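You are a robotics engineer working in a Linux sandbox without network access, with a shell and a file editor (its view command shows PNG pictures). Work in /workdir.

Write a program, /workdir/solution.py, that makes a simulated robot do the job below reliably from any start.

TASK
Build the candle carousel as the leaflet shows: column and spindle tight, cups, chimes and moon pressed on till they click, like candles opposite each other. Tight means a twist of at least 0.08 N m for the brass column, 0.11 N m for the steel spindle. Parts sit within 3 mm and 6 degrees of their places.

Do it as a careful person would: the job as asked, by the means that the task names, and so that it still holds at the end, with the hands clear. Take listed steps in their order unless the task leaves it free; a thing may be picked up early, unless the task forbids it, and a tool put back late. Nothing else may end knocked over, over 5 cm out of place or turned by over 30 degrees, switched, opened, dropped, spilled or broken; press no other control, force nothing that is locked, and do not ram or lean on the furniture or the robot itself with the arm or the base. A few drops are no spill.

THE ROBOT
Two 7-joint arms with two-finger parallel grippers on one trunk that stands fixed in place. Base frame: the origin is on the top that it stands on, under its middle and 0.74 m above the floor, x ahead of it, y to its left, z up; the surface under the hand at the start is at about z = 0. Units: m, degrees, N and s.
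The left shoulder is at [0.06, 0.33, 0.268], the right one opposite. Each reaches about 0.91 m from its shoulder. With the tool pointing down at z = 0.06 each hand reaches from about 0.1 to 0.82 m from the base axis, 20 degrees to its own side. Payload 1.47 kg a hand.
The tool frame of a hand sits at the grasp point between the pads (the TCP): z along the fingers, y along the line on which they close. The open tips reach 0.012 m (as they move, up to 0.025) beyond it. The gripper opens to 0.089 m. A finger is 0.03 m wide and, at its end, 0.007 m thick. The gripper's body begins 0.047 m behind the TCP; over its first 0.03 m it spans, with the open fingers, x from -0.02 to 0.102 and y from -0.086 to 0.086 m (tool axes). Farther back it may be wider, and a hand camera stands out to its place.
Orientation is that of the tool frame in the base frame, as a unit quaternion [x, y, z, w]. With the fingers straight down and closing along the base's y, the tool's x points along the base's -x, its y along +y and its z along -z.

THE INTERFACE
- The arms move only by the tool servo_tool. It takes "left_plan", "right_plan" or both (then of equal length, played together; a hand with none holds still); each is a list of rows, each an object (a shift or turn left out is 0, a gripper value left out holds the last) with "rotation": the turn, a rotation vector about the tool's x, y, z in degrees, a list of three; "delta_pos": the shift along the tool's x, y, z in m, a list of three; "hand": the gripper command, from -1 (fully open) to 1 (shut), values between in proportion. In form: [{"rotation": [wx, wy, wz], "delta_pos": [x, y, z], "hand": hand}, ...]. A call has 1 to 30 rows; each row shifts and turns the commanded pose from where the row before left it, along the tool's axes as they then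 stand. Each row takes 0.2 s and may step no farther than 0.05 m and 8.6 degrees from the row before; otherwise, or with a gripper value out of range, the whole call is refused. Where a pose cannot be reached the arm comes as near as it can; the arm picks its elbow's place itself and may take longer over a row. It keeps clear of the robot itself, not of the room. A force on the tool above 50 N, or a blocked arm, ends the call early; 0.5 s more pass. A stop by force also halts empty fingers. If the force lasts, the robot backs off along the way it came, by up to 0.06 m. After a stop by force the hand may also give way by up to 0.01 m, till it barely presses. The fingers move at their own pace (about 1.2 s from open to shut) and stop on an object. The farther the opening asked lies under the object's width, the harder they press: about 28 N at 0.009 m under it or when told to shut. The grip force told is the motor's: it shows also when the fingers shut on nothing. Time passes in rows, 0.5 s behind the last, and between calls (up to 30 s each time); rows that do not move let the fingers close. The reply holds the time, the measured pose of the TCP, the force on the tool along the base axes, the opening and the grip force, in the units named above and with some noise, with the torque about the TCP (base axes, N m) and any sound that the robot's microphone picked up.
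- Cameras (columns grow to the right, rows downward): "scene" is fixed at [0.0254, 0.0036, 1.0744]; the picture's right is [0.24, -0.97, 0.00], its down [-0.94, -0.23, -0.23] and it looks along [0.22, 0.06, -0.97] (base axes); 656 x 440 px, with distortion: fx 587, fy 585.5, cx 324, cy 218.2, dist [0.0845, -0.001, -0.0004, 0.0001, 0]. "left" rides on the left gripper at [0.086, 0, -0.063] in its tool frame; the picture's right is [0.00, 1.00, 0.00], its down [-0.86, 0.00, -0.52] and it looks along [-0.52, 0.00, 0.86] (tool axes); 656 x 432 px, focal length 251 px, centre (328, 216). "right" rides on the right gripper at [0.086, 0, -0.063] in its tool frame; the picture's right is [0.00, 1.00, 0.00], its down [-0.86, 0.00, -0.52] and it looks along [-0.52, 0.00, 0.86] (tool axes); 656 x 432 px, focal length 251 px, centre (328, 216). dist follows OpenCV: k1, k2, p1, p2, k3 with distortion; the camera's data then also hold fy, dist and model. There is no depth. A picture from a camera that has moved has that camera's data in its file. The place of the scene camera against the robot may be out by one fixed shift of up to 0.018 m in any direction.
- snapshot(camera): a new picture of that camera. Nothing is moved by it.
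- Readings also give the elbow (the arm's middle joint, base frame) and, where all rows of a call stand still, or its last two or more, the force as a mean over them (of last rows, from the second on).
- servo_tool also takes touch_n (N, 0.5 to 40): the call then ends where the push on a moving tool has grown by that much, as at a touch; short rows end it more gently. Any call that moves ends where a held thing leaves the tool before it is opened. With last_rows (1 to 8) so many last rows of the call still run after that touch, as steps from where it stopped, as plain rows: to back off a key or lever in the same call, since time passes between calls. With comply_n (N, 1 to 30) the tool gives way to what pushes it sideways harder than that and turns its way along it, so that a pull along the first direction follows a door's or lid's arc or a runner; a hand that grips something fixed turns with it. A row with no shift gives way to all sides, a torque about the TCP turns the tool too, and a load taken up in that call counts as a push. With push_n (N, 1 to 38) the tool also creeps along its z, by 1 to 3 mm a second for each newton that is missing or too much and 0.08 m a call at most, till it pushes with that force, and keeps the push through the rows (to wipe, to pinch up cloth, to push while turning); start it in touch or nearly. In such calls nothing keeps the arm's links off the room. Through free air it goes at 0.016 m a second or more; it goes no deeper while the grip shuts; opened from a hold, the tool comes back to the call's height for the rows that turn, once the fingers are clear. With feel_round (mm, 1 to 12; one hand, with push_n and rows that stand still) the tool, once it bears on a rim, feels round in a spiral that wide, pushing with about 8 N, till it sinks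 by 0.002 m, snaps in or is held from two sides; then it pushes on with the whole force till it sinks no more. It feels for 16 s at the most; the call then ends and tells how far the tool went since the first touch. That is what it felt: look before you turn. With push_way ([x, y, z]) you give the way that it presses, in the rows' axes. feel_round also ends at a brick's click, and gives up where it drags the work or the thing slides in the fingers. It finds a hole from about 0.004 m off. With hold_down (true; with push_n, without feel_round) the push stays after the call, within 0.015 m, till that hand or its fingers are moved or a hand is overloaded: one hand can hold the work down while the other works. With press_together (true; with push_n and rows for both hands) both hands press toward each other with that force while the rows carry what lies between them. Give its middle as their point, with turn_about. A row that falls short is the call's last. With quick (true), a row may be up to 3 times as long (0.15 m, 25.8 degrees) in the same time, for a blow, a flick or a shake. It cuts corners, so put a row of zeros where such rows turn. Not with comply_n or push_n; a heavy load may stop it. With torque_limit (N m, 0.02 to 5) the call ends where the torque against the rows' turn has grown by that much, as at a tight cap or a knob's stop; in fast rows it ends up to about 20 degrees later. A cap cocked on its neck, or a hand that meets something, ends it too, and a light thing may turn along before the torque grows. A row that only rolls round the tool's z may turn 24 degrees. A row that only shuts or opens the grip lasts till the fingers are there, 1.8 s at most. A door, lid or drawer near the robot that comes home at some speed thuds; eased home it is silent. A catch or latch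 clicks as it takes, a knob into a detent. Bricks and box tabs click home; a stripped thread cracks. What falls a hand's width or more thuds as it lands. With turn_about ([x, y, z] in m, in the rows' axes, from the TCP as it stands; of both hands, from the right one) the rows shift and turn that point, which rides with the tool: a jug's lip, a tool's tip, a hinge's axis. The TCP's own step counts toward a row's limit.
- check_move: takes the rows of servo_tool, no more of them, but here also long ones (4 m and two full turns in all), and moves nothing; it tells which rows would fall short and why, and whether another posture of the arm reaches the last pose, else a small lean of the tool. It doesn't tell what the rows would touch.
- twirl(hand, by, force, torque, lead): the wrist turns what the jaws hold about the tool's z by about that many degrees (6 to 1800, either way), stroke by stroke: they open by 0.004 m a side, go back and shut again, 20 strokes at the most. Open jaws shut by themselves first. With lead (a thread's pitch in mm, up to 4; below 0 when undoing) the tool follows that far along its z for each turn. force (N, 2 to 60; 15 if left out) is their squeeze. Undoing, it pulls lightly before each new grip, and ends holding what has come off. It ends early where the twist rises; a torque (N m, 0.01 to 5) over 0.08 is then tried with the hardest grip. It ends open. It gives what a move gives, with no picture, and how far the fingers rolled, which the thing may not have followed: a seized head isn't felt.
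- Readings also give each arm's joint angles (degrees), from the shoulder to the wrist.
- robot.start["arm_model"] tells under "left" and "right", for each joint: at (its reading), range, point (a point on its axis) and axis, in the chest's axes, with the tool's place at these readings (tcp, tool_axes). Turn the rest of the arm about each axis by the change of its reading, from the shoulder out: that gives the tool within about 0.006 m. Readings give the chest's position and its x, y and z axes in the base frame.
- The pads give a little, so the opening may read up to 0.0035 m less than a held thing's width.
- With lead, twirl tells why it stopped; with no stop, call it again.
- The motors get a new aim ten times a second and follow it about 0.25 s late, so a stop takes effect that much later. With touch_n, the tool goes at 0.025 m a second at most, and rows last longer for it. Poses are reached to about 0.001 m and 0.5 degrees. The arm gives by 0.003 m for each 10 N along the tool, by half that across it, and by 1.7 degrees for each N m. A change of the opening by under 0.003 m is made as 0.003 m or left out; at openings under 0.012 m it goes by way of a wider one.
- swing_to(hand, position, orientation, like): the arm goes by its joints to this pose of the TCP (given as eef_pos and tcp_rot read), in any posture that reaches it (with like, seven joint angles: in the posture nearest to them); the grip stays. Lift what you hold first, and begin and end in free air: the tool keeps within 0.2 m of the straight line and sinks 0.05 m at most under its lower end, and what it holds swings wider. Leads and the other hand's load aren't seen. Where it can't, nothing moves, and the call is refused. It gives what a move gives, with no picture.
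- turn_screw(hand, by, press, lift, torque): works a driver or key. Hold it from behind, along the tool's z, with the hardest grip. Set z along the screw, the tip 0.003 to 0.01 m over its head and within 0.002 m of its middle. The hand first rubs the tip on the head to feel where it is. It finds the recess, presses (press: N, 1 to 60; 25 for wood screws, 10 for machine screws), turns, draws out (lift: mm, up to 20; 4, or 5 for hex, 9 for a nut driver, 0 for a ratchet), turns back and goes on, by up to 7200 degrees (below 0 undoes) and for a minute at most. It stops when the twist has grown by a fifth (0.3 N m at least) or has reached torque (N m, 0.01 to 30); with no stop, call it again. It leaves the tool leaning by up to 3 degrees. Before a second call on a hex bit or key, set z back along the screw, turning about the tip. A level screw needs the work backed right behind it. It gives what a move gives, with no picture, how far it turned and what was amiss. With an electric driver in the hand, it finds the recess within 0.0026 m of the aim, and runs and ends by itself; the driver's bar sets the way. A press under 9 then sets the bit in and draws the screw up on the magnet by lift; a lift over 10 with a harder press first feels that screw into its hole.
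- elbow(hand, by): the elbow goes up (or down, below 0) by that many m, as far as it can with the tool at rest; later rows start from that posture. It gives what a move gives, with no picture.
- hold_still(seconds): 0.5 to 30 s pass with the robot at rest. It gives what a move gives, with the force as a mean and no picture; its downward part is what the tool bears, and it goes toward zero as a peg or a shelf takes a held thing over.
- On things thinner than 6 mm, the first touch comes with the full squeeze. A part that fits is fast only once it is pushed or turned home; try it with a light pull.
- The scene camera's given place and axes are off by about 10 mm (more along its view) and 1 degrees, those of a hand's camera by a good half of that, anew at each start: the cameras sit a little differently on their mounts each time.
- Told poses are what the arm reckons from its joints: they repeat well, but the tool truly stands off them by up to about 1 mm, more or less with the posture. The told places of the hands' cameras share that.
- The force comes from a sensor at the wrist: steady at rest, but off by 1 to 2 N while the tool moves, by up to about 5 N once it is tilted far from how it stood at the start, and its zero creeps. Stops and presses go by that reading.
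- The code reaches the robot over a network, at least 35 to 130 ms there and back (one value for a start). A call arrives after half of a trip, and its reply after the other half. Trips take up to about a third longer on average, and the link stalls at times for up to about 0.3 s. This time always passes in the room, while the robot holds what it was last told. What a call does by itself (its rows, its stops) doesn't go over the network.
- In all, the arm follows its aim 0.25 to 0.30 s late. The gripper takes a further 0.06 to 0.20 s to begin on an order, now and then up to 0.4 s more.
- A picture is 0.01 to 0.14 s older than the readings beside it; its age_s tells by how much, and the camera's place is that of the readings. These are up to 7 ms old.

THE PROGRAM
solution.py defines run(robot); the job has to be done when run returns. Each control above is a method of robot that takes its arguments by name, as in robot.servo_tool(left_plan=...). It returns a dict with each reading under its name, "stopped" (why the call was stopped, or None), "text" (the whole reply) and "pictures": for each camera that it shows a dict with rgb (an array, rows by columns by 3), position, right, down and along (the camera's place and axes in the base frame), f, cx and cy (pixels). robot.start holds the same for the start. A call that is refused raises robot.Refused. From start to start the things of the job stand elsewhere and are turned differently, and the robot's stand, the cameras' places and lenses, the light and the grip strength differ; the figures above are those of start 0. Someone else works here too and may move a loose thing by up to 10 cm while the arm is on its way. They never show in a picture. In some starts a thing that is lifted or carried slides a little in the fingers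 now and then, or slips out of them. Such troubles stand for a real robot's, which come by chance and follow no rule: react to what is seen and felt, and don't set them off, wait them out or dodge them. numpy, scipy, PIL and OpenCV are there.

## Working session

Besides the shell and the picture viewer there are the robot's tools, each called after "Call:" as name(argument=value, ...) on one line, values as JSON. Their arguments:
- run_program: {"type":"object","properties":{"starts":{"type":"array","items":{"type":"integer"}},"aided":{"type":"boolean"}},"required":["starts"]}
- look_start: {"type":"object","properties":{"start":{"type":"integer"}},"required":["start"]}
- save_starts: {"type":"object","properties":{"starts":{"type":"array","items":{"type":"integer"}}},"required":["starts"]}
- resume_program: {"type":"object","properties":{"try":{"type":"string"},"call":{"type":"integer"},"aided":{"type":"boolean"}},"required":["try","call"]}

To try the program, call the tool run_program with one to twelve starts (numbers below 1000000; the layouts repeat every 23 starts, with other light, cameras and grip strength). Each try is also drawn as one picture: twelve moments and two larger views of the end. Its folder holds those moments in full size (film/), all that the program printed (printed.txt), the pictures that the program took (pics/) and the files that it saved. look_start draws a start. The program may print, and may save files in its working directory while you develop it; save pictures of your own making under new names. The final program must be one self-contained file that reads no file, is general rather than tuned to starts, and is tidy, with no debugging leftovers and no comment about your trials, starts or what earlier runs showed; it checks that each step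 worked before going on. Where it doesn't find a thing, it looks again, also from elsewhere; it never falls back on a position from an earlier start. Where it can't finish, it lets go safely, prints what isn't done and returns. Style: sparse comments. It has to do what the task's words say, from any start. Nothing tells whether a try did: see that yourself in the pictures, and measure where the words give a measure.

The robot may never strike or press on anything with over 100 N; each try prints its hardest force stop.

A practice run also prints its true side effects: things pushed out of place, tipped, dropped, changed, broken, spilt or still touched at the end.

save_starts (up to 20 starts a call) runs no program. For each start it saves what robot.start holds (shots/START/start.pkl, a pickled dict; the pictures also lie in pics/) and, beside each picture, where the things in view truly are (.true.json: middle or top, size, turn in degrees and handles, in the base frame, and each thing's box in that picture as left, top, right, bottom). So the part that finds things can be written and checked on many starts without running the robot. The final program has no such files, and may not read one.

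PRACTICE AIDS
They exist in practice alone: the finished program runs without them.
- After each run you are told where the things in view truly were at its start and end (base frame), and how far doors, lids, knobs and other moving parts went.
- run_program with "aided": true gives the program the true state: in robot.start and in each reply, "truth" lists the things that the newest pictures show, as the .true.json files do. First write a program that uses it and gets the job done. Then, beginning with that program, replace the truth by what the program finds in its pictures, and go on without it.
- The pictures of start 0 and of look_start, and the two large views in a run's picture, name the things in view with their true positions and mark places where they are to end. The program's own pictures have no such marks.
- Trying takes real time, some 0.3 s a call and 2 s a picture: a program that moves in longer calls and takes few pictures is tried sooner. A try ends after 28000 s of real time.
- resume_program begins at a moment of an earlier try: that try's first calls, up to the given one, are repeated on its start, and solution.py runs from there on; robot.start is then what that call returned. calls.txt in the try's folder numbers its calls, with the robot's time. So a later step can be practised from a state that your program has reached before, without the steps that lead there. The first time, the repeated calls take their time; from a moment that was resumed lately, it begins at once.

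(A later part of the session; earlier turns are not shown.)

```bash
cd /workdir && wc -l dev/src/*.py && cat dev/src/a_geo.py dev/src/b_shape.py dev/src/c_parts.py
```

```text
  114 dev/src/a_geo.py
  158 dev/src/b_shape.py
  103 dev/src/c_parts.py
  110 dev/src/d_kin.py
  170 dev/src/e_fit.py
  124 dev/src/f_space.py
  134 dev/src/g_hand.py
  158 dev/src/h_find.py
  152 dev/src/i_scene.py
 1223 total
"""Builds the candle carousel with two arms, guided by the hand cameras."""
import copy
import functools
import itertools

import cv2
import numpy as np
from scipy.spatial import ConvexHull, cKDTree
from scipy.spatial.transform import Rotation

MM = 0.001
HANDS = ("left", "right")
OTHER = {"left": "right", "right": "left"}
EX, EY, EZ = np.eye(3)


# ---------------------------------------------------------------- geometry

def unit(v):
    v = np.asarray(v, float)
    return v / np.maximum(np.linalg.norm(v, axis=-1, keepdims=True), 1e-12)


def norm(v):
    return np.linalg.norm(v, axis=-1)


def frame(rot=None, pos=(0, 0, 0)):
    T = np.eye(4)
    if rot is not None:
        T[:3, :3] = rot
    T[:3, 3] = pos
    return T


def shift(x=0.0, y=0.0, z=0.0):
    return frame(None, (x, y, z))


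def turn(axis, degrees):
    return frame(Rotation.from_rotvec(unit(axis) * np.radians(degrees)).as_matrix())


def twist(v):
    return frame(Rotation.from_rotvec(v[3:6]).as_matrix(), v[:3])


def untwist(T):
    return np.r_[T[:3, 3], Rotation.from_matrix(T[:3, :3]).as_rotvec()]


def inv(T):
    return frame(T[:3, :3].T, -T[:3, :3].T @ T[:3, 3])


def apply(T, points):
    return np.asarray(points, float) @ T[:3, :3].T + T[:3, 3]


def moved(T, by):
    return shift(*by) @ T


def angle(a, b):
    return np.degrees(np.arccos(np.clip(np.sum(unit(a) * unit(b), -1), -1, 1)))


def apart(A, B):
    """Distance and angle between two poses."""
    v = untwist(inv(A) @ B)
    return norm(v[:3]), np.degrees(norm(v[3:]))


def yaw_of(T):
    return np.degrees(np.arctan2(T[1, 0] - T[0, 1], T[0, 0] + T[1, 1]))


def tilt_of(T):
    return angle(T[:3, 2], EZ)


def upright(pos, yaw=0.0):
    return moved(turn(EZ, yaw), pos)


def aligning(a, b):
    """The smallest rotation that takes direction a to b."""
    axis = np.cross(a, b)
    if norm(axis) < 1e-9:
        axis = np.cross(a, [0.6, 0.48, 0.64])
    return turn(axis, angle(a, b))


def between(A, B, s):
    rot = Rotation.from_matrix(A[:3, :3].T @ B[:3, :3]).as_rotvec()
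    return frame(A[:3, :3] @ Rotation.from_rotvec(rot * s).as_matrix(), A[:3, 3] + s * (B[:3, 3] - A[:3, 3]))


def steps(A, B, length, degrees):
    distance, turned = apart(A, B)
    n = int(max(1, np.ceil(distance / length - 1e-6), np.ceil(turned / degrees - 1e-6)))
    return [between(A, B, (i + 1) / n) for i in range(n)]


def cross_matrix(w):
    return np.array([[0, -w[2], w[1]], [w[2], 0, -w[0]], [-w[1], w[0], 0]])


DOWN = frame(np.diag([-1.0, 1.0, -1.0]))


def pointing(yaw, lean=0.0, roll=0.0):
    """Tool pointing down with its camera behind it as seen along yaw, leaning forward and sideways."""
    return turn(EZ, yaw) @ turn(EY, -lean) @ turn(EX, roll) @ DOWN


# ---------------------------------------------------------------- shapes (sizes in mm)

def circle(r, z, x=0.0, y=0.0, n=32):
    a = np.arange(n) * 2 * np.pi / n
    return np.c_[x + r * np.cos(a), y + r * np.sin(a), np.full(n, z)]


def lathe(*profile, x=0.0, y=0.0, n=24):
    return np.vstack([circle(r, z, x, y, n) for r, z in profile])


def rod(r, z0, z1, **where):
    return lathe((r, z0), (r, z1), **where)


def block(xs, ys, zs):
    return np.array(list(itertools.product(xs, ys, zs)), float)


def square(half, z, x=0.0):
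    return np.array([(x + half, half, z), (x - half, half, z), (x - half, -half, z), (x + half, -half, z)])


def along(a, b, spacing):
    n = max(1, round(norm(b - a) / spacing))
    return a + (np.arange(n)[:, None] + 0.5) / n * (b - a)


def sphere(n):
    z, a = 1 - (2 * np.arange(n) + 1) / n, 2.39996 * np.arange(n)
    return np.c_[np.sqrt(1 - z * z) * np.cos(a), np.sqrt(1 - z * z) * np.sin(a), z]


SIGHTS = sphere(160)


class Solid:
    """A union of convex pieces, each given by its corners."""

    def __init__(self, pieces, spacing=5.0):
        self.pieces = [np.asarray(p) * MM for p in pieces]
        self.hulls = [ConvexHull(p) for p in self.pieces]
        planes = [h.equations[np.unique(h.equations.round(5), axis=0, return_index=True)[1]] for h in self.hulls]
        self.planes, self.first = np.vstack(planes), np.cumsum([0] + [len(p) for p in planes[:-1]])
        self.corners = np.vstack(self.pieces)
        self.middle = (self.corners.min(0) + self.corners.max(0)) / 2
        self.radius = norm(self.corners - self.middle).max()
        skin = np.vstack([self.corners] + [along(a, b, spacing * MM) for a, b, *_ in self.ridges()])
        self.skin = skin[np.unique(np.floor(skin / (spacing * MM)), axis=0, return_index=True)[1]]

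    def ridges(self):
        """Ends of each edge, the normals of its two faces, and its piece."""
        for number, (points, hull) in enumerate(zip(self.pieces, self.hulls)):
            for i, (corners, beside) in enumerate(zip(hull.simplices, hull.neighbors)):
                for k, j in enumerate(beside):
                    n1, n2 = hull.equations[i, :3], hull.equations[j, :3]
                    if j > i and n1 @ n2 < 0.9998:
                        yield points[corners[k - 1]], points[corners[k - 2]], n1, n2, number

    def depth(self, points):
        """How far each point is outside of each piece."""
        return np.maximum.reduceat(points @ self.planes[:, :3].T + self.planes[:, 3], self.first, -1)

    def crossing(self, eye, points):
        """Where the lines from the eye (0) through the points (1) enter the solid; inf where they miss."""
        slope = ((points - eye) @ self.planes[:, :3].T).astype(np.float32)
        room = -(self.planes[:, :3] @ eye + self.planes[:, 3] + 0.1 * MM).astype(np.float32)
        t = room / np.where(np.abs(slope) < 1e-9, np.float32(1e-9), slope)
        enter = np.maximum.reduceat(np.where(slope < 0, t, 0), self.first, 1)
        leave = np.minimum.reduceat(np.where(slope < 0, np.inf, t), self.first, 1)
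        return np.where(enter < leave, enter, np.inf).min(1)


class Balls:
    def __init__(self, centres, radii):
        self.centres, self.radii, self.middle = centres, radii, centres.mean(0)
        self.radius = (norm(centres - self.middle) + radii).max()

    def crossing(self, eye, points):
        ahead = unit(points - eye) @ (self.centres - eye).T
        inside = self.radii ** 2 - norm(self.centres - eye) ** 2 + ahead ** 2
        enter = ahead - np.sqrt(np.maximum(inside, 0))
        return np.where((inside > 0) & (enter > 0), enter, np.inf).min(1) / norm(points - eye)


class Shape(Solid):
    """A solid with samples along every edge that can show in a picture.

    marks are (outline, face normal, tone): holes and painted lines, darker (-1) or brighter (+1) inside.
    """

    def __init__(self, pieces, marks=(), tone=0, spacing=1.3):
        super().__init__(pieces, 2.5 * spacing)
        rows = []
        for a, b, n1, n2, number in self.ridges():
            rest = unit(b - a), n1, n2, unit(n1 + n2), (n1 @ n2 < 0.5, tone, number)
            rows += [(p, *rest) for p in along(a, b, spacing * MM)]
        for outline, normal, mark_tone in marks:
            outline, normal = np.asarray(outline) * MM, np.asarray(normal, float)
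            for a, b in zip(outline, np.roll(outline, -1, 0)):
                out = unit(np.cross(b - a, normal))
                out *= np.sign(out @ (a - outline.mean(0)))
                rows += [(p, unit(b - a), normal, normal, out, (2, mark_tone, -1)) for p in along(a, b, spacing * MM)]
        rows = np.array(rows)
        mine = np.arange(len(pieces)) == rows[:, 5, 2:3]
        ways = rows[:, 4], rows[:, 2] - 0.9 * rows[:, 3], rows[:, 3] - 0.9 * rows[:, 2]
        buried = np.any([np.where(mine, 1, self.depth(rows[:, 0] + 0.15 * MM * w)).min(1) < 0 for w in ways], 0)
        rows = rows[np.where(rows[:, 5, 0] == 2, self.depth(rows[:, 0]).min(1) > -0.2 * MM, ~buried)]
        self.at, self.tangent, self.n1, self.n2, self.out = rows[:, :5].transpose(1, 0, 2).copy()
        self.crease, self.tone = rows[:, 5, 0], rows[:, 5, 1]
        self.turned = self.depth(apply(turn(EZ, 33), self.corners)).min(1).max() > MM

    def contour(self, eye, most=260):
        """The edge samples seen from the eye, and how surely each shows: 1 on the outer outline."""
        sight = eye - self.at
        f1, f2 = (sight * self.n1).sum(1) > 0, (sight * self.n2).sum(1) > 0
        index = np.flatnonzero((f1 != f2) | (f1 & (self.crease > 0)))
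        index = index[np.linspace(0, len(index) - 1, min(len(index), most)).astype(int)]
        hit = self.crossing(eye, self.at[index] + 0.25 * MM * self.out[index] * (self.crease[index, None] < 2))
        index, hit = index[hit > 1], hit[hit > 1]
        rim = (f1 != f2)[index]
        clear = (rim & ((hit - 1) * norm(sight[index]) > 3 * MM)) | (self.crease[index] == 2)
        return index, np.where(rim & np.isinf(hit), 1, np.where(clear, 0.6, 0.2))

    def tones(self, index, trust):
        return self.tone[index] * ((trust == 1) | (self.crease[index] == 2))

    def silhouettes(self):
        """For each of SIGHTS: points on the outer outline, their outward normals and the outline's length."""
        points, normals, lengths = [], [], []
        for sight in SIGHTS:
            index, trust = self.contour(self.middle + sight * max(0.25, 2 * self.radius), 160)
            index = index[trust == 1] if (trust == 1).any() else index
            across = np.cross(self.tangent[index], sight)
            run = np.cumsum(norm(across))
            picks = np.searchsorted(run, (np.arange(28) + 0.5) / 28 * run[-1])
            index, across = index[picks], unit(across[picks])
            points.append(self.at[index])
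            normals.append(across * np.sign((across * self.out[index]).sum(1, keepdims=True)))
            flat = self.corners @ aligning(EZ, sight)[:3, :2]
            lengths.append(ConvexHull(flat).area)
        return np.float32(points), np.float32(normals), np.array(lengths) / np.max(lengths)

    def rests(self):
        """The shape's own directions that can point down when it lies still, and a share for each."""
        centre = np.average([p.mean(0) for p in self.pieces], 0, [h.volume for h in self.hulls])
        faces = ConvexHull(self.corners - centre).equations
        faces = faces[np.unique(faces.round(3), axis=0, return_index=True)[1]]
        feet = -faces[:, 3:] * faces[:, :3]
        steady = ((feet @ faces[:, :3].T + faces[:, 3]).max(1) < 0.7 * MM) & (faces[:, 3] > -0.02)
        downs = np.vstack([-EZ, faces[steady, :3]])
        alike = downs @ downs.T > 0.85 if self.turned else np.abs(downs[:, 2] - downs[:, 2:]) < 0.2
        share = 1 / alike.sum(1) + (np.arange(len(downs)) == 0)
        return downs, share / share.sum()


# ---------------------------------------------------------------- the parts and the gripper (sizes in mm)

def base_plan():
    pins = [rod(2.6, 13, 22.6, x=58 * np.cos(a), y=58 * np.sin(a), n=12) for a in np.radians([45, 135, 225, 315])]
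    rings = [(circle(r, 14, n=64), EZ, tone) for r, tone in ((72.3, 1), (70, -1), (19.8, 1), (17.5, -1))]
    return [lathe((77.8, 2.5), (77.8, 9.6), (72.5, 14), n=96), rod(2.9, 13, 24.6, n=12), *pins], rings, 0, 2


def bar_plan():
    pins = [rod(2.4, 6, 17.7, x=x, n=10) for x in (-41, 41)]
    holes = [(circle(4, 13.5, n=16), EZ, 0), (circle(4, 0, n=16), -EZ, 0)]
    return [block((-48.3, 48.3), (-5.6, 5.6), (0, 6.7)), rod(8.8, 0, 13.5), *pins], holes


def hub_plan():
    turns = [turn(EZ, 72 * k) for k in range(5)]
    sockets = [apply(T, block((12.9, 24.7), (-5.9, 5.9), (5, 19.2))) for T in turns]
    mouths = [(apply(T, square(3.15, 19.2, 18.8)), EZ, -1) for T in turns]
    return [rod(25.9, 3.6, 6.6, n=48), rod(9.1, 0, 21.7), rod(2.5, 20, 33.3, n=12), *sockets], mouths


def vane_plan():
    outline = ((12.5, 5.2), (54.3, 15.5), (60.6, 14.8), (65.9, 10.3), (71, 3.2))
    blade = [(x, side * half, z) for x, half in outline for side in (-1, 1) for z in (-0.25, 0.25)]
    return [block((-2.7, 2.7), (-2.9, 2.9), (-13.8, 1)), block((-2.7, 13.1), (-2.9, 2.9), (0, 13)),
            apply(shift(0, 0, 6.75) @ turn(EX, 28), blade)], ()


def moon_plan():
    outer, inner = np.radians(np.linspace(52, 310, 13)), np.radians(np.linspace(76.5, 285.5, 13))
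    outer = np.c_[2.2 + 13.8 * np.cos(outer), 30.9 + 13.8 * np.sin(outer)]
    inner = np.c_[8.1 + 11.1 * np.cos(inner), 31 + 11.1 * np.sin(inner)]
    crescent = [[(x, y, z) for x, z in (*outer[k:k + 2], *inner[k:k + 2]) for y in (-1.73, 1.73)] for k in range(12)]
    return [rod(6.83, 0, 15.6), *crescent], [bore()]


def bore(r=3.0):
    return circle(r, 0, n=12), -EZ, -1


def plan_of(name):
    """The convex pieces, the marks, the tone and the sample spacing."""
    return {
        "base": base_plan, "bar": bar_plan, "hub": hub_plan, "vane": vane_plan, "moon": moon_plan,
        "column": lambda: ([rod(8.85, 0, 74.5), rod(3.85, 74, 87.5, n=16), lathe((2.7, 86), (2.7, 97.5), (1.7, 98.5), n=16)],
                           [bore()]),
        "spindle": lambda: ([lathe((8.05, 0), (8.05, 39), (2.9, 51)), lathe((1.9, 50), (1.9, 69.8), (0.9, 71.7), n=12)],
                            [bore()]),
        "chime": lambda: ([lathe((16.75, 0), (16.75, 1), (15.85, 5), (12.8, 10.5), (6.8, 15.4), n=32), rod(5.9, 14, 27.7)],
                          [bore(), (circle(6, 0), -EZ, 1)]),
        "cup": lambda: ([rod(8.45, 0, 12), rod(16, 11.4, 13, n=32), rod(9.8, 12, 27.5)],
                        [bore(), (circle(7.2, 27.5, n=24), EZ, 0)]),
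        "candle": lambda: ([lathe((6.4, 0), (6.4, 93.7), (2.3, 99.3))], (), 0, 1.6),
        "board": lambda: ([block((-145, 145), (-120, 120), (17.5, 18))], (), 1, 5),
        "leaflet": lambda: ([np.vstack([block((x, x + 1), (-210.5, 210.5), (z,)) for x, z in ((0, 0.5), (146, 258))])],
                            (), 1, 7),
        "finger": lambda: ([np.vstack([block((-15.1, 15.1), (0.15, 7), (-37, -1.3)), block((-13.9, 13.9), (0.15, 7), (-0.1,))]),
                            block((-7.4, 7.4), (6, 13.7), (-37, -10.5))], (), -1),
    }[name]()


@functools.cache
def shape_of(kind, above=-99):
    """The shape of a thing, or what shows of it above a level when it stands in a hole."""
    pieces, *rest = plan_of(kind.split()[-1])
    return Shape([np.maximum(piece, (-999, -999, above)) for piece in pieces], *rest)


# Each kind of part: its material, how many there are, and its level at the top of a board's hole.
KINDS = {"hub": ("brass", 1, None), "cup": ("brass", 4, None), "column": ("brass", 1, 10), "moon": ("brass", 1, None),
         "chime": ("copper", 2, None), "purple candle": ("purple", 2, 14), "bar": ("black", 1, None),
         "vane": ("pale", 5, -1.5), "white candle": ("pale", 2, 14), "spindle": ("dull", 1, 10)}


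def knuckle_angle(opening):
    return np.arccos((opening / 2 - 0.009) / 0.055) - np.arctan2(42.04, 35.46)


def tip_of(opening):
    """How far the finger tips reach beyond the TCP."""
    a = knuckle_angle(opening)
    return 0.012 + 0.03546 * np.sin(a) + 0.04204 * (np.cos(a) - 1)


@functools.cache
def gripper_shape(millimetres, camera=True):
    """Two pads, two backings, then the links and the body."""
    h, tip = millimetres / 2, tip_of(millimetres * MM) / MM
    knee = apply(turn(EX, np.degrees(knuckle_angle(millimetres * MM))), (0, 45, 18))[1:] + (35, -91)

    def link(half, r, *joints):
        return np.vstack([circle(r, x, y, z, n=8)[:, [2, 0, 1]] for y, z in joints for x in (-half, half)])

    finger = [block((-15.2, 15.2), (h, h + 7), (tip - 40, tip)), block((-7.5, 7.5), (h + 6, h + 14), (tip - 42, tip - 10)),
              link(15, 8, (20, -76), (h + 11, tip - 46)), link(9, 9, (h + 11, tip - 46), (h + 26, tip - 61)),
              link(9, 9, (35, -91), knee, (h + 26, tip - 61))]
    body = [np.vstack([block((-22, 28), (-44, 44), (-47,)), block((-24, 30), (-53, 53), (-70,)),
                       lathe((38, -100), (38, -150), n=12), block((-24, 24), (-53, 53), (-120,))]),
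            block((-58, -30), (-18, 18), (-128, -83)), block((76, 108), (-16, 16), (-104, -68)),
            np.vstack([block((30,), (-14, 14), (-132, -112)), block((95,), (-14, 14), (-108, -88))])]
    return Solid([p * (1, side, 1) for p in finger for side in (1, -1)] + body[:4 if camera else 2])
```

```bash
cd /workdir && cat dev/src/d_kin.py dev/src/e_fit.py dev/src/f_space.py
```

```text
# ---------------------------------------------------------------- the arms

# Balls round the links of the stretched-out arm, from its shoulder: link, x, y, z, radius.
ARM_BALLS = np.array([
    (0, 0, 0, -0.24, 0.052), (0, 0, 0, -0.2, 0.052), (0, 0, 0, -0.16, 0.052), (0, 0, 0, -0.12, 0.052),
    (1, 0, 0, -0.08, 0.052), (1, 0, 0.01, -0.04, 0.054), (1, 0, 0, 0, 0.052), (1, 0, 0.04, 0, 0.052),
    (2, 0, 0.075, 0, 0.052), (2, 0, 0.075, 0.045, 0.048), (2, 0, 0.06, 0.085, 0.048), (2, 0, 0.02, 0.1, 0.05),
    (2, 0, 0, 0.125, 0.05), (2, 0, 0, 0.16, 0.05), (3, 0, 0, 0.2, 0.05), (3, 0.025, -0.005, 0.245, 0.052),
    (3, 0.0525, 0, 0.293, 0.05), (3, 0.0525, -0.04, 0.293, 0.05), (4, 0.0525, -0.075, 0.293, 0.05),
    (4, 0.025, -0.07, 0.33, 0.047), (4, 0, -0.045, 0.36, 0.047), (4, -0.025, -0.005, 0.38, 0.048),
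    (4, -0.025, 0, 0.42, 0.047), (4, -0.025, 0, 0.46, 0.047), (5, -0.025, 0, 0.5, 0.046),
    (5, -0.025, -0.025, 0.53, 0.044), (5, -0.025, -0.06, 0.56, 0.038), (5, -0.025, -0.07, 0.6, 0.038),
    (5, -0.025, -0.06, 0.6355, 0.044), (5, -0.025, -0.02, 0.6355, 0.044), (6, -0.025, 0.025, 0.6355, 0.044),
    (6, -0.063, 0.01, 0.64, 0.044), (6, -0.101, 0, 0.635, 0.044), (6, -0.101, 0, 0.665, 0.044),
    (6, -0.101, 0, 0.695, 0.044), (6, -0.101, 0, 0.725, 0.044)])
BALL_LINK = ARM_BALLS[:, 0].astype(int)
BALL_RADIUS = ARM_BALLS[:, 4]


class Arm:
    """Kinematics of one arm; joint angles in degrees, batched along the first axis."""

    def __init__(self, model, chest):
        back, points, axes = chest, [], []
        for point, axis, at in zip(np.array(model["point"]), unit(model["axis"]), model["at"]):
            points.append(apply(back, point))
            axes.append(back[:3, :3] @ axis)
            back = back @ shift(*point) @ turn(axis, -at) @ shift(*-point)
        self.tool = back @ frame(Rotation.from_matrix(np.array(model["tool_axes"]).T).as_matrix(), model["tcp"])
        self.points, self.axes = np.array(points), np.array(axes)
        self.spin = np.array([cross_matrix(w) for w in axes])
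        self.spin2 = self.spin @ self.spin
        self.low, self.high = np.array(model["range"]).T
        self.shoulder = self.points[0]
        self.side = np.sign(self.axes[0, 2])
        self.centres = self.shoulder + ARM_BALLS[:, 1:4] * (1, self.side, 1)

    def links(self, q):
        a = np.radians(q)[:, :, None, None]
        joint = np.zeros((len(q), 7, 4, 4))
        joint[..., :3, :3] = np.eye(3) + np.sin(a) * self.spin + (1 - np.cos(a)) * self.spin2
        joint[..., :3, 3] = self.points - (joint[..., :3, :3] @ self.points[:, :, None])[..., 0]
        joint[..., 3, 3] = 1
        out = np.empty((len(q), 8, 4, 4))
        out[:, 0] = np.eye(4)
        for i in range(7):
            out[:, i + 1] = out[:, i] @ joint[:, i]
        return out

    def pose(self, q):
        return self.links(np.atleast_2d(q))[:, 7] @ self.tool

    def balls(self, q):
        L = self.links(np.atleast_2d(q))[:, BALL_LINK]
        return (L[..., :3, :3] @ self.centres[:, :, None])[..., 0] + L[..., :3, 3]

    def solve(self, targets, q, rounds=30):
        """Joint angles near q that reach the targets, and which of them do."""
        q = np.array(q, float)
        for i in range(rounds + 1):
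            L = self.links(q)
            T = L[:, 7] @ self.tool
            rot = Rotation.from_matrix(targets[..., :3, :3] @ T[:, :3, :3].transpose(0, 2, 1)).as_rotvec()
            miss = np.c_[targets[..., :3, 3] - T[:, :3, 3], 0.25 * rot]
            if i == rounds or norm(miss).max() < 2e-5:
                return q, norm(miss) < 3e-4
            w = (L[:, :7, :3, :3] @ self.axes[:, :, None])[..., 0]
            p = (L[:, :7, :3, :3] @ self.points[:, :, None])[..., 0] + L[:, :7, :3, 3]
            J = np.concatenate([np.cross(w, T[:, None, :3, 3] - p), 0.25 * w], 2)
            damping = (1e-5 + 0.02 * norm(miss))[:, None, None] * np.eye(6)
            step = np.degrees(J @ np.linalg.solve(J.transpose(0, 2, 1) @ J + damping, miss[..., None]))[..., 0]
            q += step / np.maximum(1, np.abs(step).max(1, keepdims=True) / 25)

    def room(self, q):
        return np.minimum(q - self.low, self.high - q).min(-1)

    def awkwardness(self, q):
        tight = np.maximum(0, 25 - np.minimum(q - self.low, self.high - q))
        straight_wrist = np.maximum(0, 25 - np.abs(q[..., 5]))
        elbow = self.balls(q)[:, 16, 2]
        twisted = (q[..., 2] / 150) ** 2 + (q[..., 4] / 170) ** 2 + 0.5 * (q[..., 5] < 0)
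        return ((tight ** 2).sum(-1) + straight_wrist ** 2) / 300 + 8 * np.maximum(0, 0.52 - elbow) + twisted

    def postures(self, target, near=None):
        """Different joint sets that reach the target, within the joints' ranges."""
        wrist = apply(target, (0, 0, -0.2)) - self.shoulder
        bearing = np.degrees(np.arctan2(wrist[1], wrist[0]))
        side = self.side
        seeds = np.array([(side * (bearing - swivel), -10, side * swivel, 125, roll, 60 if abs(roll) < 100 else -30, 0)
                          for swivel in (-60, -30, 0, 30, 60) for roll in (-150, -70, 0, 70, 150)], float)
        rot = Rotation.from_matrix(self.pose(seeds)[:, :3, :3].transpose(0, 2, 1) @ target[:3, :3]).as_quat()
        seeds[:, 6] = side * np.degrees(2 * np.arctan2(rot[:, 2], rot[:, 3]))
        if near is not None:
            seeds = np.vstack([near, seeds])
        q, reached = self.solve(target, seeds)
        q = (q + 178) % 360 - 178
        q[:, 3] = (q[:, 3] + 90) % 360 - 90
        return q[reached & (self.room(q) > 4)]

    def follow(self, q, poses):
        """The postures passed on straight lines through the poses from each of q; NaN where that fails."""
        path, here = [q], poses[0]
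        for pose in poses[1:]:
            for T in steps(here, pose, 0.04, 20):
                q, reached = self.solve(T, q, 8)
                path.append(np.where((reached & (self.room(q) > 4))[:, None], q, np.nan))
            here = pose
        return np.stack(path, 1)


# ---------------------------------------------------------------- pictures and edge fitting

def adjoint(T):
    R = T[:3, :3]
    return np.block([[R, cross_matrix(T[:3, 3]) @ R], [np.zeros((3, 3)), R]])


def spread(mm, degrees):
    return np.r_[np.broadcast_to(mm, 3) * MM, np.radians(np.broadcast_to(degrees, 3))]


class Pose:
    """An estimated pose: T is the estimate, sigma how far along its own axes it may be from where it began."""

    def __init__(self, T, sigma=None):
        self.T, self.first, self.sigma = T.copy(), T.copy(), sigma


class Body(Pose):
    def __init__(self, shape, T, sigma=None):
        super().__init__(T, sigma)
        self.shape = shape

    def middle(self):
        return apply(self.T, self.shape.middle)


class View:
    """One picture; mount corrects the told place of the camera on its hand, error that of the hand."""

    def __init__(self, picture, mount):
        self.rgb = cv2.GaussianBlur(picture["rgb"].astype(np.float32), (0, 0), 0.6)
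        axes = np.c_[picture["right"], picture["down"], picture["along"]]
        self.told = frame(Rotation.from_matrix(axes).as_matrix(), picture["position"])
        self.f, self.centre = picture["f"], np.array([picture["cx"], picture["cy"]]) - 0.5
        self.size = np.array(self.rgb.shape[1::-1])
        self.mount, self.error = mount, Pose(np.eye(4), spread(0.3, 0.08))
        self.gripper, self.fingers, self.screens, self.masks = None, [], [], {}

    def camera(self, riding=False):
        return self.told @ self.mount.T if riding else self.told @ self.mount.T @ self.error.T

    def pixels(self, local):
        return local[..., :2] / np.maximum(local[..., 2:], 1e-3) * self.f + self.centre

    def project(self, points):
        return self.pixels(apply(inv(self.camera()), points))

    def within(self, uv, margin=3):
        return ((uv > margin) & (uv < self.size - 1 - margin)).all(-1)

    def ground(self, uv, z):
        """Where the pixels' rays meet the level z."""
        C = self.camera()
        rays = np.c_[(np.atleast_2d(uv) - self.centre) / self.f, np.ones(np.size(uv) // 2)] @ C[:3, :3].T
        return C[:3, 3] + rays * (z - C[2, 3]) / np.minimum(rays[:, 2:], -1e-3)

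    def sample(self, uv, image=None):
        uv = uv.astype(np.float32)
        return cv2.remap(self.rgb if image is None else image, uv[..., 0], uv[..., 1], cv2.INTER_LINEAR,
                         borderMode=cv2.BORDER_REPLICATE)

    def hidden(self, points, others):
        eye, hidden = self.camera()[:3, 3], np.zeros(len(points), bool)
        rays, reach = unit(points - eye), norm(points - eye)
        for other in others:
            to_middle = apply(other.T, other.shape.middle) - eye
            near = ~hidden & (norm(np.cross(rays, to_middle)) < other.shape.radius)
            near &= reach > norm(to_middle) - other.shape.radius
            if near.any():
                back = inv(other.T)
                hidden[near] = other.shape.crossing(apply(back, eye), apply(back, points[near])) < 0.995
        return hidden

    def covered(self, others):
        """Pixels in which the robot or the others hide the table."""
        key = tuple(others)
        if key not in self.masks:
            uv = np.stack(np.meshgrid(*(np.arange(4, n, 8) for n in self.size)), -1)
            hidden = self.hidden(self.ground(uv.reshape(-1, 2), 0.002), [self.gripper, *self.screens, *others])
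            self.masks[key] = cv2.dilate(hidden.reshape(uv.shape[:2]).astype(np.uint8), np.ones((3, 3), np.uint8))
        return cv2.resize(self.masks[key] * np.uint8(255), tuple(self.size)) > 200

    def contour(self, body, others=(), most=260):
        T = inv(self.camera()) @ body.T
        if T[2, 3] + body.shape.radius < 0.02:
            return np.zeros(0, int), np.zeros(0)
        index, trust = body.shape.contour(inv(T)[:3, 3], most)
        local = apply(T, body.shape.at[index])
        seen = self.within(self.pixels(local)) & (local[:, 2] > 0.02)
        index, trust = index[seen], trust[seen]
        others = [o for o in (*self.fingers, *self.screens, *others) if o is not body]
        seen = ~self.hidden(apply(body.T, body.shape.at[index]), others)
        return index[seen], trust[seen]

    def lines(self, body, index):
        """The samples in the camera's frame, their pixels and the outward normals there."""
        T = inv(self.camera(body in self.fingers)) @ body.T
        local = apply(T, body.shape.at[index])
        uv = self.pixels(local)
        run = unit(self.pixels(local + 1e-4 * body.shape.tangent[index] @ T[:3, :3].T) - uv)
        out = self.pixels(local + 1e-4 * body.shape.out[index] @ T[:3, :3].T) - uv
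        normal = run[:, ::-1] * (1, -1)
        return local, uv, normal * np.where((normal * out).sum(1, keepdims=True) < 0, -1, 1)

    def edges(self, uv, normal, reach, tone):
        """Offset and strength (0 to 1) of the likeliest edge across each sample."""
        steps = np.arange(-np.ceil(reach) - 1.5, np.ceil(reach) + 1.6, 0.5)
        line = uv[:, None] + steps[:, None] * normal[:, None]
        side = normal[:, None, ::-1] * (1, -1)
        colour = (self.sample(line) + self.sample(line + side) + self.sample(line - side)) / 3
        change = colour[:, 2:] - colour[:, :-2]
        slope, level = norm(change), colour[:, 1:-1] + 25
        relative = change / level
        contrast = np.sqrt(relative.mean(2) ** 2 + 9 * relative.var(2))
        contrast[change.sum(2) * tone[:, None] > 0] = 0
        before, here, after = slope[:, :-2], slope[:, 1:-1], slope[:, 2:]
        offset = steps[2:-2] + 0.25 * np.clip((before - after) / np.minimum(before - 2 * here + after, -1e-6), -1, 1)
        strength = contrast[:, 1:-1] ** 2 / (contrast[:, 1:-1] ** 2 + 0.05 ** 2) * ((here >= before) & (here > after))
        merit = strength * (1 + 0.15 * np.log(contrast[:, 1:-1] + 1e-3)) * np.exp(-0.7 * (offset / reach) ** 2)
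        best = np.arange(len(uv)), merit.argmax(1)
        return offset[best], strength[best]


def fit(sights, others=(), reaches=(6, 4, 3, 2, 1.5, 1.5), most=260, only=None):
    """Moves the poses that have a sigma until the bodies' edges lie on those in the views; sights are (view, body)."""
    linked = [p for view, body in sights for p in (body, view.mount, view.error) if p.sigma is not None]
    free = only or list(dict.fromkeys(linked))
    bodies = list(dict.fromkeys([*others, *(b for v, b in sights if b not in v.fingers)]))
    for reach in reaches:
        matches = []
        for view, body in sights:
            index, trust = view.contour(body, bodies, most)
            if len(index) > 5:
                _, uv, normal = view.lines(body, index)
                offset, strength = view.edges(uv, normal, reach, body.shape.tones(index, trust))
                weight = strength * trust * min(1, 60 / len(index))
                matches.append((view, body, index, uv + offset[:, None] * normal, normal, weight))
        for _ in range(2):
            H = np.diag(np.concatenate([p.sigma ** -2.0 for p in free]))
            g = H @ np.concatenate([untwist(inv(p.T) @ p.first) for p in free])
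            for view, body, index, found, normal, weight in matches:
                riding = body in view.fingers
                T = inv(view.camera(riding)) @ body.T
                local = apply(T, body.shape.at[index])
                miss = ((found - view.pixels(local)) * normal).sum(1)
                a = view.f / local[:, 2:] * np.c_[normal, -(normal * local[:, :2]).sum(1) / local[:, 2]]
                J, links = np.c_[a, np.cross(local, a)], np.zeros((6, len(g)))
                for pose, link in ((body, adjoint(T)), (view.mount, -np.eye(6)), (view.error, -np.eye(6) * (not riding))):
                    if pose in free:
                        links[:, 6 * free.index(pose):6 * free.index(pose) + 6] = link
                w = weight / (0.35 * reach) ** 2 / (1 + (miss / (0.45 * reach)) ** 2)
                H += links.T @ (J.T * w) @ J @ links
                g += links.T @ (J.T * w) @ miss
            for pose, step in zip(free, np.linalg.solve(H, g).reshape(-1, 6)):
                pose.T = pose.T @ twist(step)


def agreement(view, body, others=(), tolerance=0.8):
    """How much of the body's outline lies on edges in the view (0 to 1), and how long it is in samples."""
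    index, trust = view.contour(body, others)
    index, trust = index[trust > 0.5], trust[trust > 0.5]
    if len(index) < 6:
        return 0.0, 0
    _, uv, normal = view.lines(body, index)
    offset, strength = view.edges(uv, normal, 2 * tolerance, body.shape.tones(index, trust))
    rare = np.exp(8 * (normal @ normal.T - 1)).sum(1) ** -0.7
    return float(np.average(strength * np.exp(-0.5 * (offset / tolerance) ** 2), weights=rare)), len(index)


# ---------------------------------------------------------------- keeping clear

GRIPPER_MARGIN = np.array([0.6, 0.6, 1, 1, 2, 2, 2, 2, 2, 2, 5, 5, 6, 6]) * MM
TOOL_BALLS = np.array([(0, 0, -0.11, 0.056), (0, 0.055, -0.06, 0.035), (0, -0.055, -0.06, 0.035), (0, 0, -0.01, 0.05),
                       (0.092, 0, -0.088, 0.026)])
FAR = 0.05


class Space:
    """What one hand has to keep clear of. Its methods give the room to spare, up to FAR."""

    def __init__(self, hand, skip=()):
        cell, other = hand.cell, hand.other
        self.arm = hand.arm
        bodies = [b for b in (*cell.parts, *cell.fixtures, other.gripper()) if b not in skip and b is not hand.held]
        self.points = np.vstack([apply(b.T, b.shape.skin) for b in bodies])
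        self.tree = cKDTree(self.points[np.unique(np.floor(self.points / 0.008), axis=0, return_index=True)[1]])
        self.balls = other.arm.balls(other.q)[0]
        fixtures = [b for b in cell.fixtures if b not in skip]
        self.planes = np.vstack([b.shape.planes @ inv(b.T) for b in fixtures])
        starts = np.cumsum([0] + [len(b.shape.planes) for b in fixtures])
        self.first = np.concatenate([b.shape.first + start for b, start in zip(fixtures, starts)])

    def over_fixtures(self, points):
        return np.maximum.reduceat(points @ self.planes[:, :3].T + self.planes[:, 3], self.first, -1).min(-1)

    def around(self, shape, T, margin):
        back = inv(T)
        local = apply(back, self.points)
        local = local[((local > shape.corners.min(0) - FAR / 2) & (local < shape.corners.max(0) + FAR / 2)).all(1)]
        corner_margin = np.repeat(np.broadcast_to(margin, len(shape.pieces)), [len(p) for p in shape.pieces])
        return min((shape.depth(local) - margin).min(initial=FAR / 2),
                   (shape.depth(apply(back, self.balls)).min(1) - BALL_RADIUS).min() - 0.012,
                   (self.over_fixtures(apply(T, shape.corners)) - corner_margin).min())

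    def tool(self, T, opening, load=None):
        """load is a body in the tool's frame."""
        spare = self.around(gripper_shape(round(opening / MM)), T, GRIPPER_MARGIN)
        return spare if load is None or spare < 0 else min(spare, self.around(load.shape, T @ load.T, 0.5 * MM))

    def sweep(self, poses, opening, load=None, enough=0.0):
        spare = self.tool(poses[0], opening, load)
        for A, B in zip(poses, poses[1:]):
            for T in steps(A, B, 0.008, 5):
                if spare < enough:
                    return spare
                spare = min(spare, self.tool(T, opening, load))
        return spare

    def links(self, q):
        balls = self.arm.balls(q)
        moving, radius = balls[:, BALL_LINK > 1], BALL_RADIUS[BALL_LINK > 1]
        gaps = [np.minimum(self.tree.query(moving, distance_upper_bound=0.12)[0], self.over_fixtures(moving)) - radius - 0.01,
                (norm(moving[:, :, None] - self.balls) - BALL_RADIUS).min(2) - radius - 0.015]
        T = self.arm.pose(q)
        tool = TOOL_BALLS[:, :3] @ T[:, :3, :3].transpose(0, 2, 1) + T[:, None, :3, 3]
        for far_end, radii, last_link in ((tool, TOOL_BALLS[:, 3], 4), (balls[:, 26:], BALL_RADIUS[26:], 2)):
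            near_end = BALL_LINK <= last_link
            gaps.append((norm(far_end[:, :, None] - balls[:, None, near_end]) - BALL_RADIUS[near_end]).min(2) - radii)
        return np.hstack(gaps).min(1).clip(max=FAR)

    def swing(self, a, b, opening, load, enough):
        """Whether the joints can go straight from a to b; near either end it may be as tight as that end is."""
        coarse = self.arm.pose(np.linspace(a, b, 9))
        length = norm(np.diff(coarse[:, :3, 3], axis=0)).sum() + 0.002 * np.abs(b - a).max()
        path = np.linspace(a, b, int(length / 0.014) + 2)
        links, poses = self.links(path), self.arm.pose(path)
        gone = np.linspace(0, length, len(path))
        if (links < np.minimum(0.004, min(links[0], links[-1]) - 0.002)).any():
            return False
        ends = [self.tool(poses[i], opening, load) for i in (0, -1)]
        needed = np.minimum(enough, np.minimum(ends[0] + 0.1 * gone, ends[1] + 0.1 * gone[::-1]) - 0.002)
        order = sorted(range(1, len(path) - 1), key=lambda i: -(i & -i))
        return all(self.tool(poses[i], opening, load) >= needed[i] for i in order)

    def routes(self, start, goal, opening, load):
        """Lists of postures that lead to the goal, the plainest first."""
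        known = {}

        def free(a, b):
            key = a.tobytes() + b.tobytes()
            if key not in known:
                known[key] = self.swing(a, b, opening, load, 0.014)
            return known[key]

        def aside(q, by):
            T = self.arm.pose(q)[0]
            path = self.arm.follow(q[None], [T, moved(T, by)])[0]
            return [] if np.isnan(path).any() else [path[-1]]

        def exits(q):
            T = self.arm.pose(q)[0]
            ways = [0.07 * EZ, 0.16 * EZ, 0.28 * EZ, -0.1 * T[:3, 2], (0, 0.15 * np.sign(self.arm.shoulder[1]), 0.1)]
            return [p for by in ways for p in aside(q, np.array(by)) if free(q, p)]

        def lengths(route):
            return np.abs(np.diff([start, *route], axis=0)).max(1).sum() + 40 * len(route)

        if free(start, goal):
            yield [goal]
        outs, ins = exits(start), exits(goal)
        plain = [[p, goal] for p in outs + ins] + [[a, b, goal] for a in outs for b in ins]
        middle = (start + goal) / 2
        scatter = np.random.default_rng(0).normal(size=(40, 7)) * (25, 12, 20, 20, 35, 30, 45)
        detours = [np.clip(middle + d - (0, 0, 0, 15, 0, 0, 0), self.arm.low + 6, self.arm.high - 6) for d in scatter]
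        detours = [p for p in detours if self.links(p[None])[0] > 0.01 and self.tool(self.arm.pose(p)[0], opening, load) > 0.02]
        wide = [[*outs[-2:-1], p, *ins[-2:-1], goal] for p in detours] + [[*outs[:1], p, *ins[:1], goal] for p in detours]
        for route in sorted(plain, key=lengths) + sorted(wide, key=lengths):
            if all(free(a, b) for a, b in zip([start, *route], route)):
                yield route

    def postures(self, poses, near):
        """Postures at the first pose from which the arm can follow the others, each with its cost, the best first."""
        paths = self.arm.follow(self.arm.postures(poses[0], near), poses) if len(poses) > 1 else \
            self.arm.postures(poses[0], near)[:, None]
        paths = paths[~np.isnan(paths).any((1, 2))]
        if not len(paths):
            return []
        spare = self.links(paths.reshape(-1, 7)).reshape(len(paths), -1).min(1)
        cost = self.arm.awkwardness(paths.reshape(-1, 7)).reshape(len(paths), -1).max(1)
        cost += np.abs(paths[:, 0] - near).max(1) / 200 + np.maximum(0, 0.03 - spare) / 0.02
        return [(cost[i], paths[i, 0]) for i in np.argsort(cost) if spare[i] > 0.004]
```

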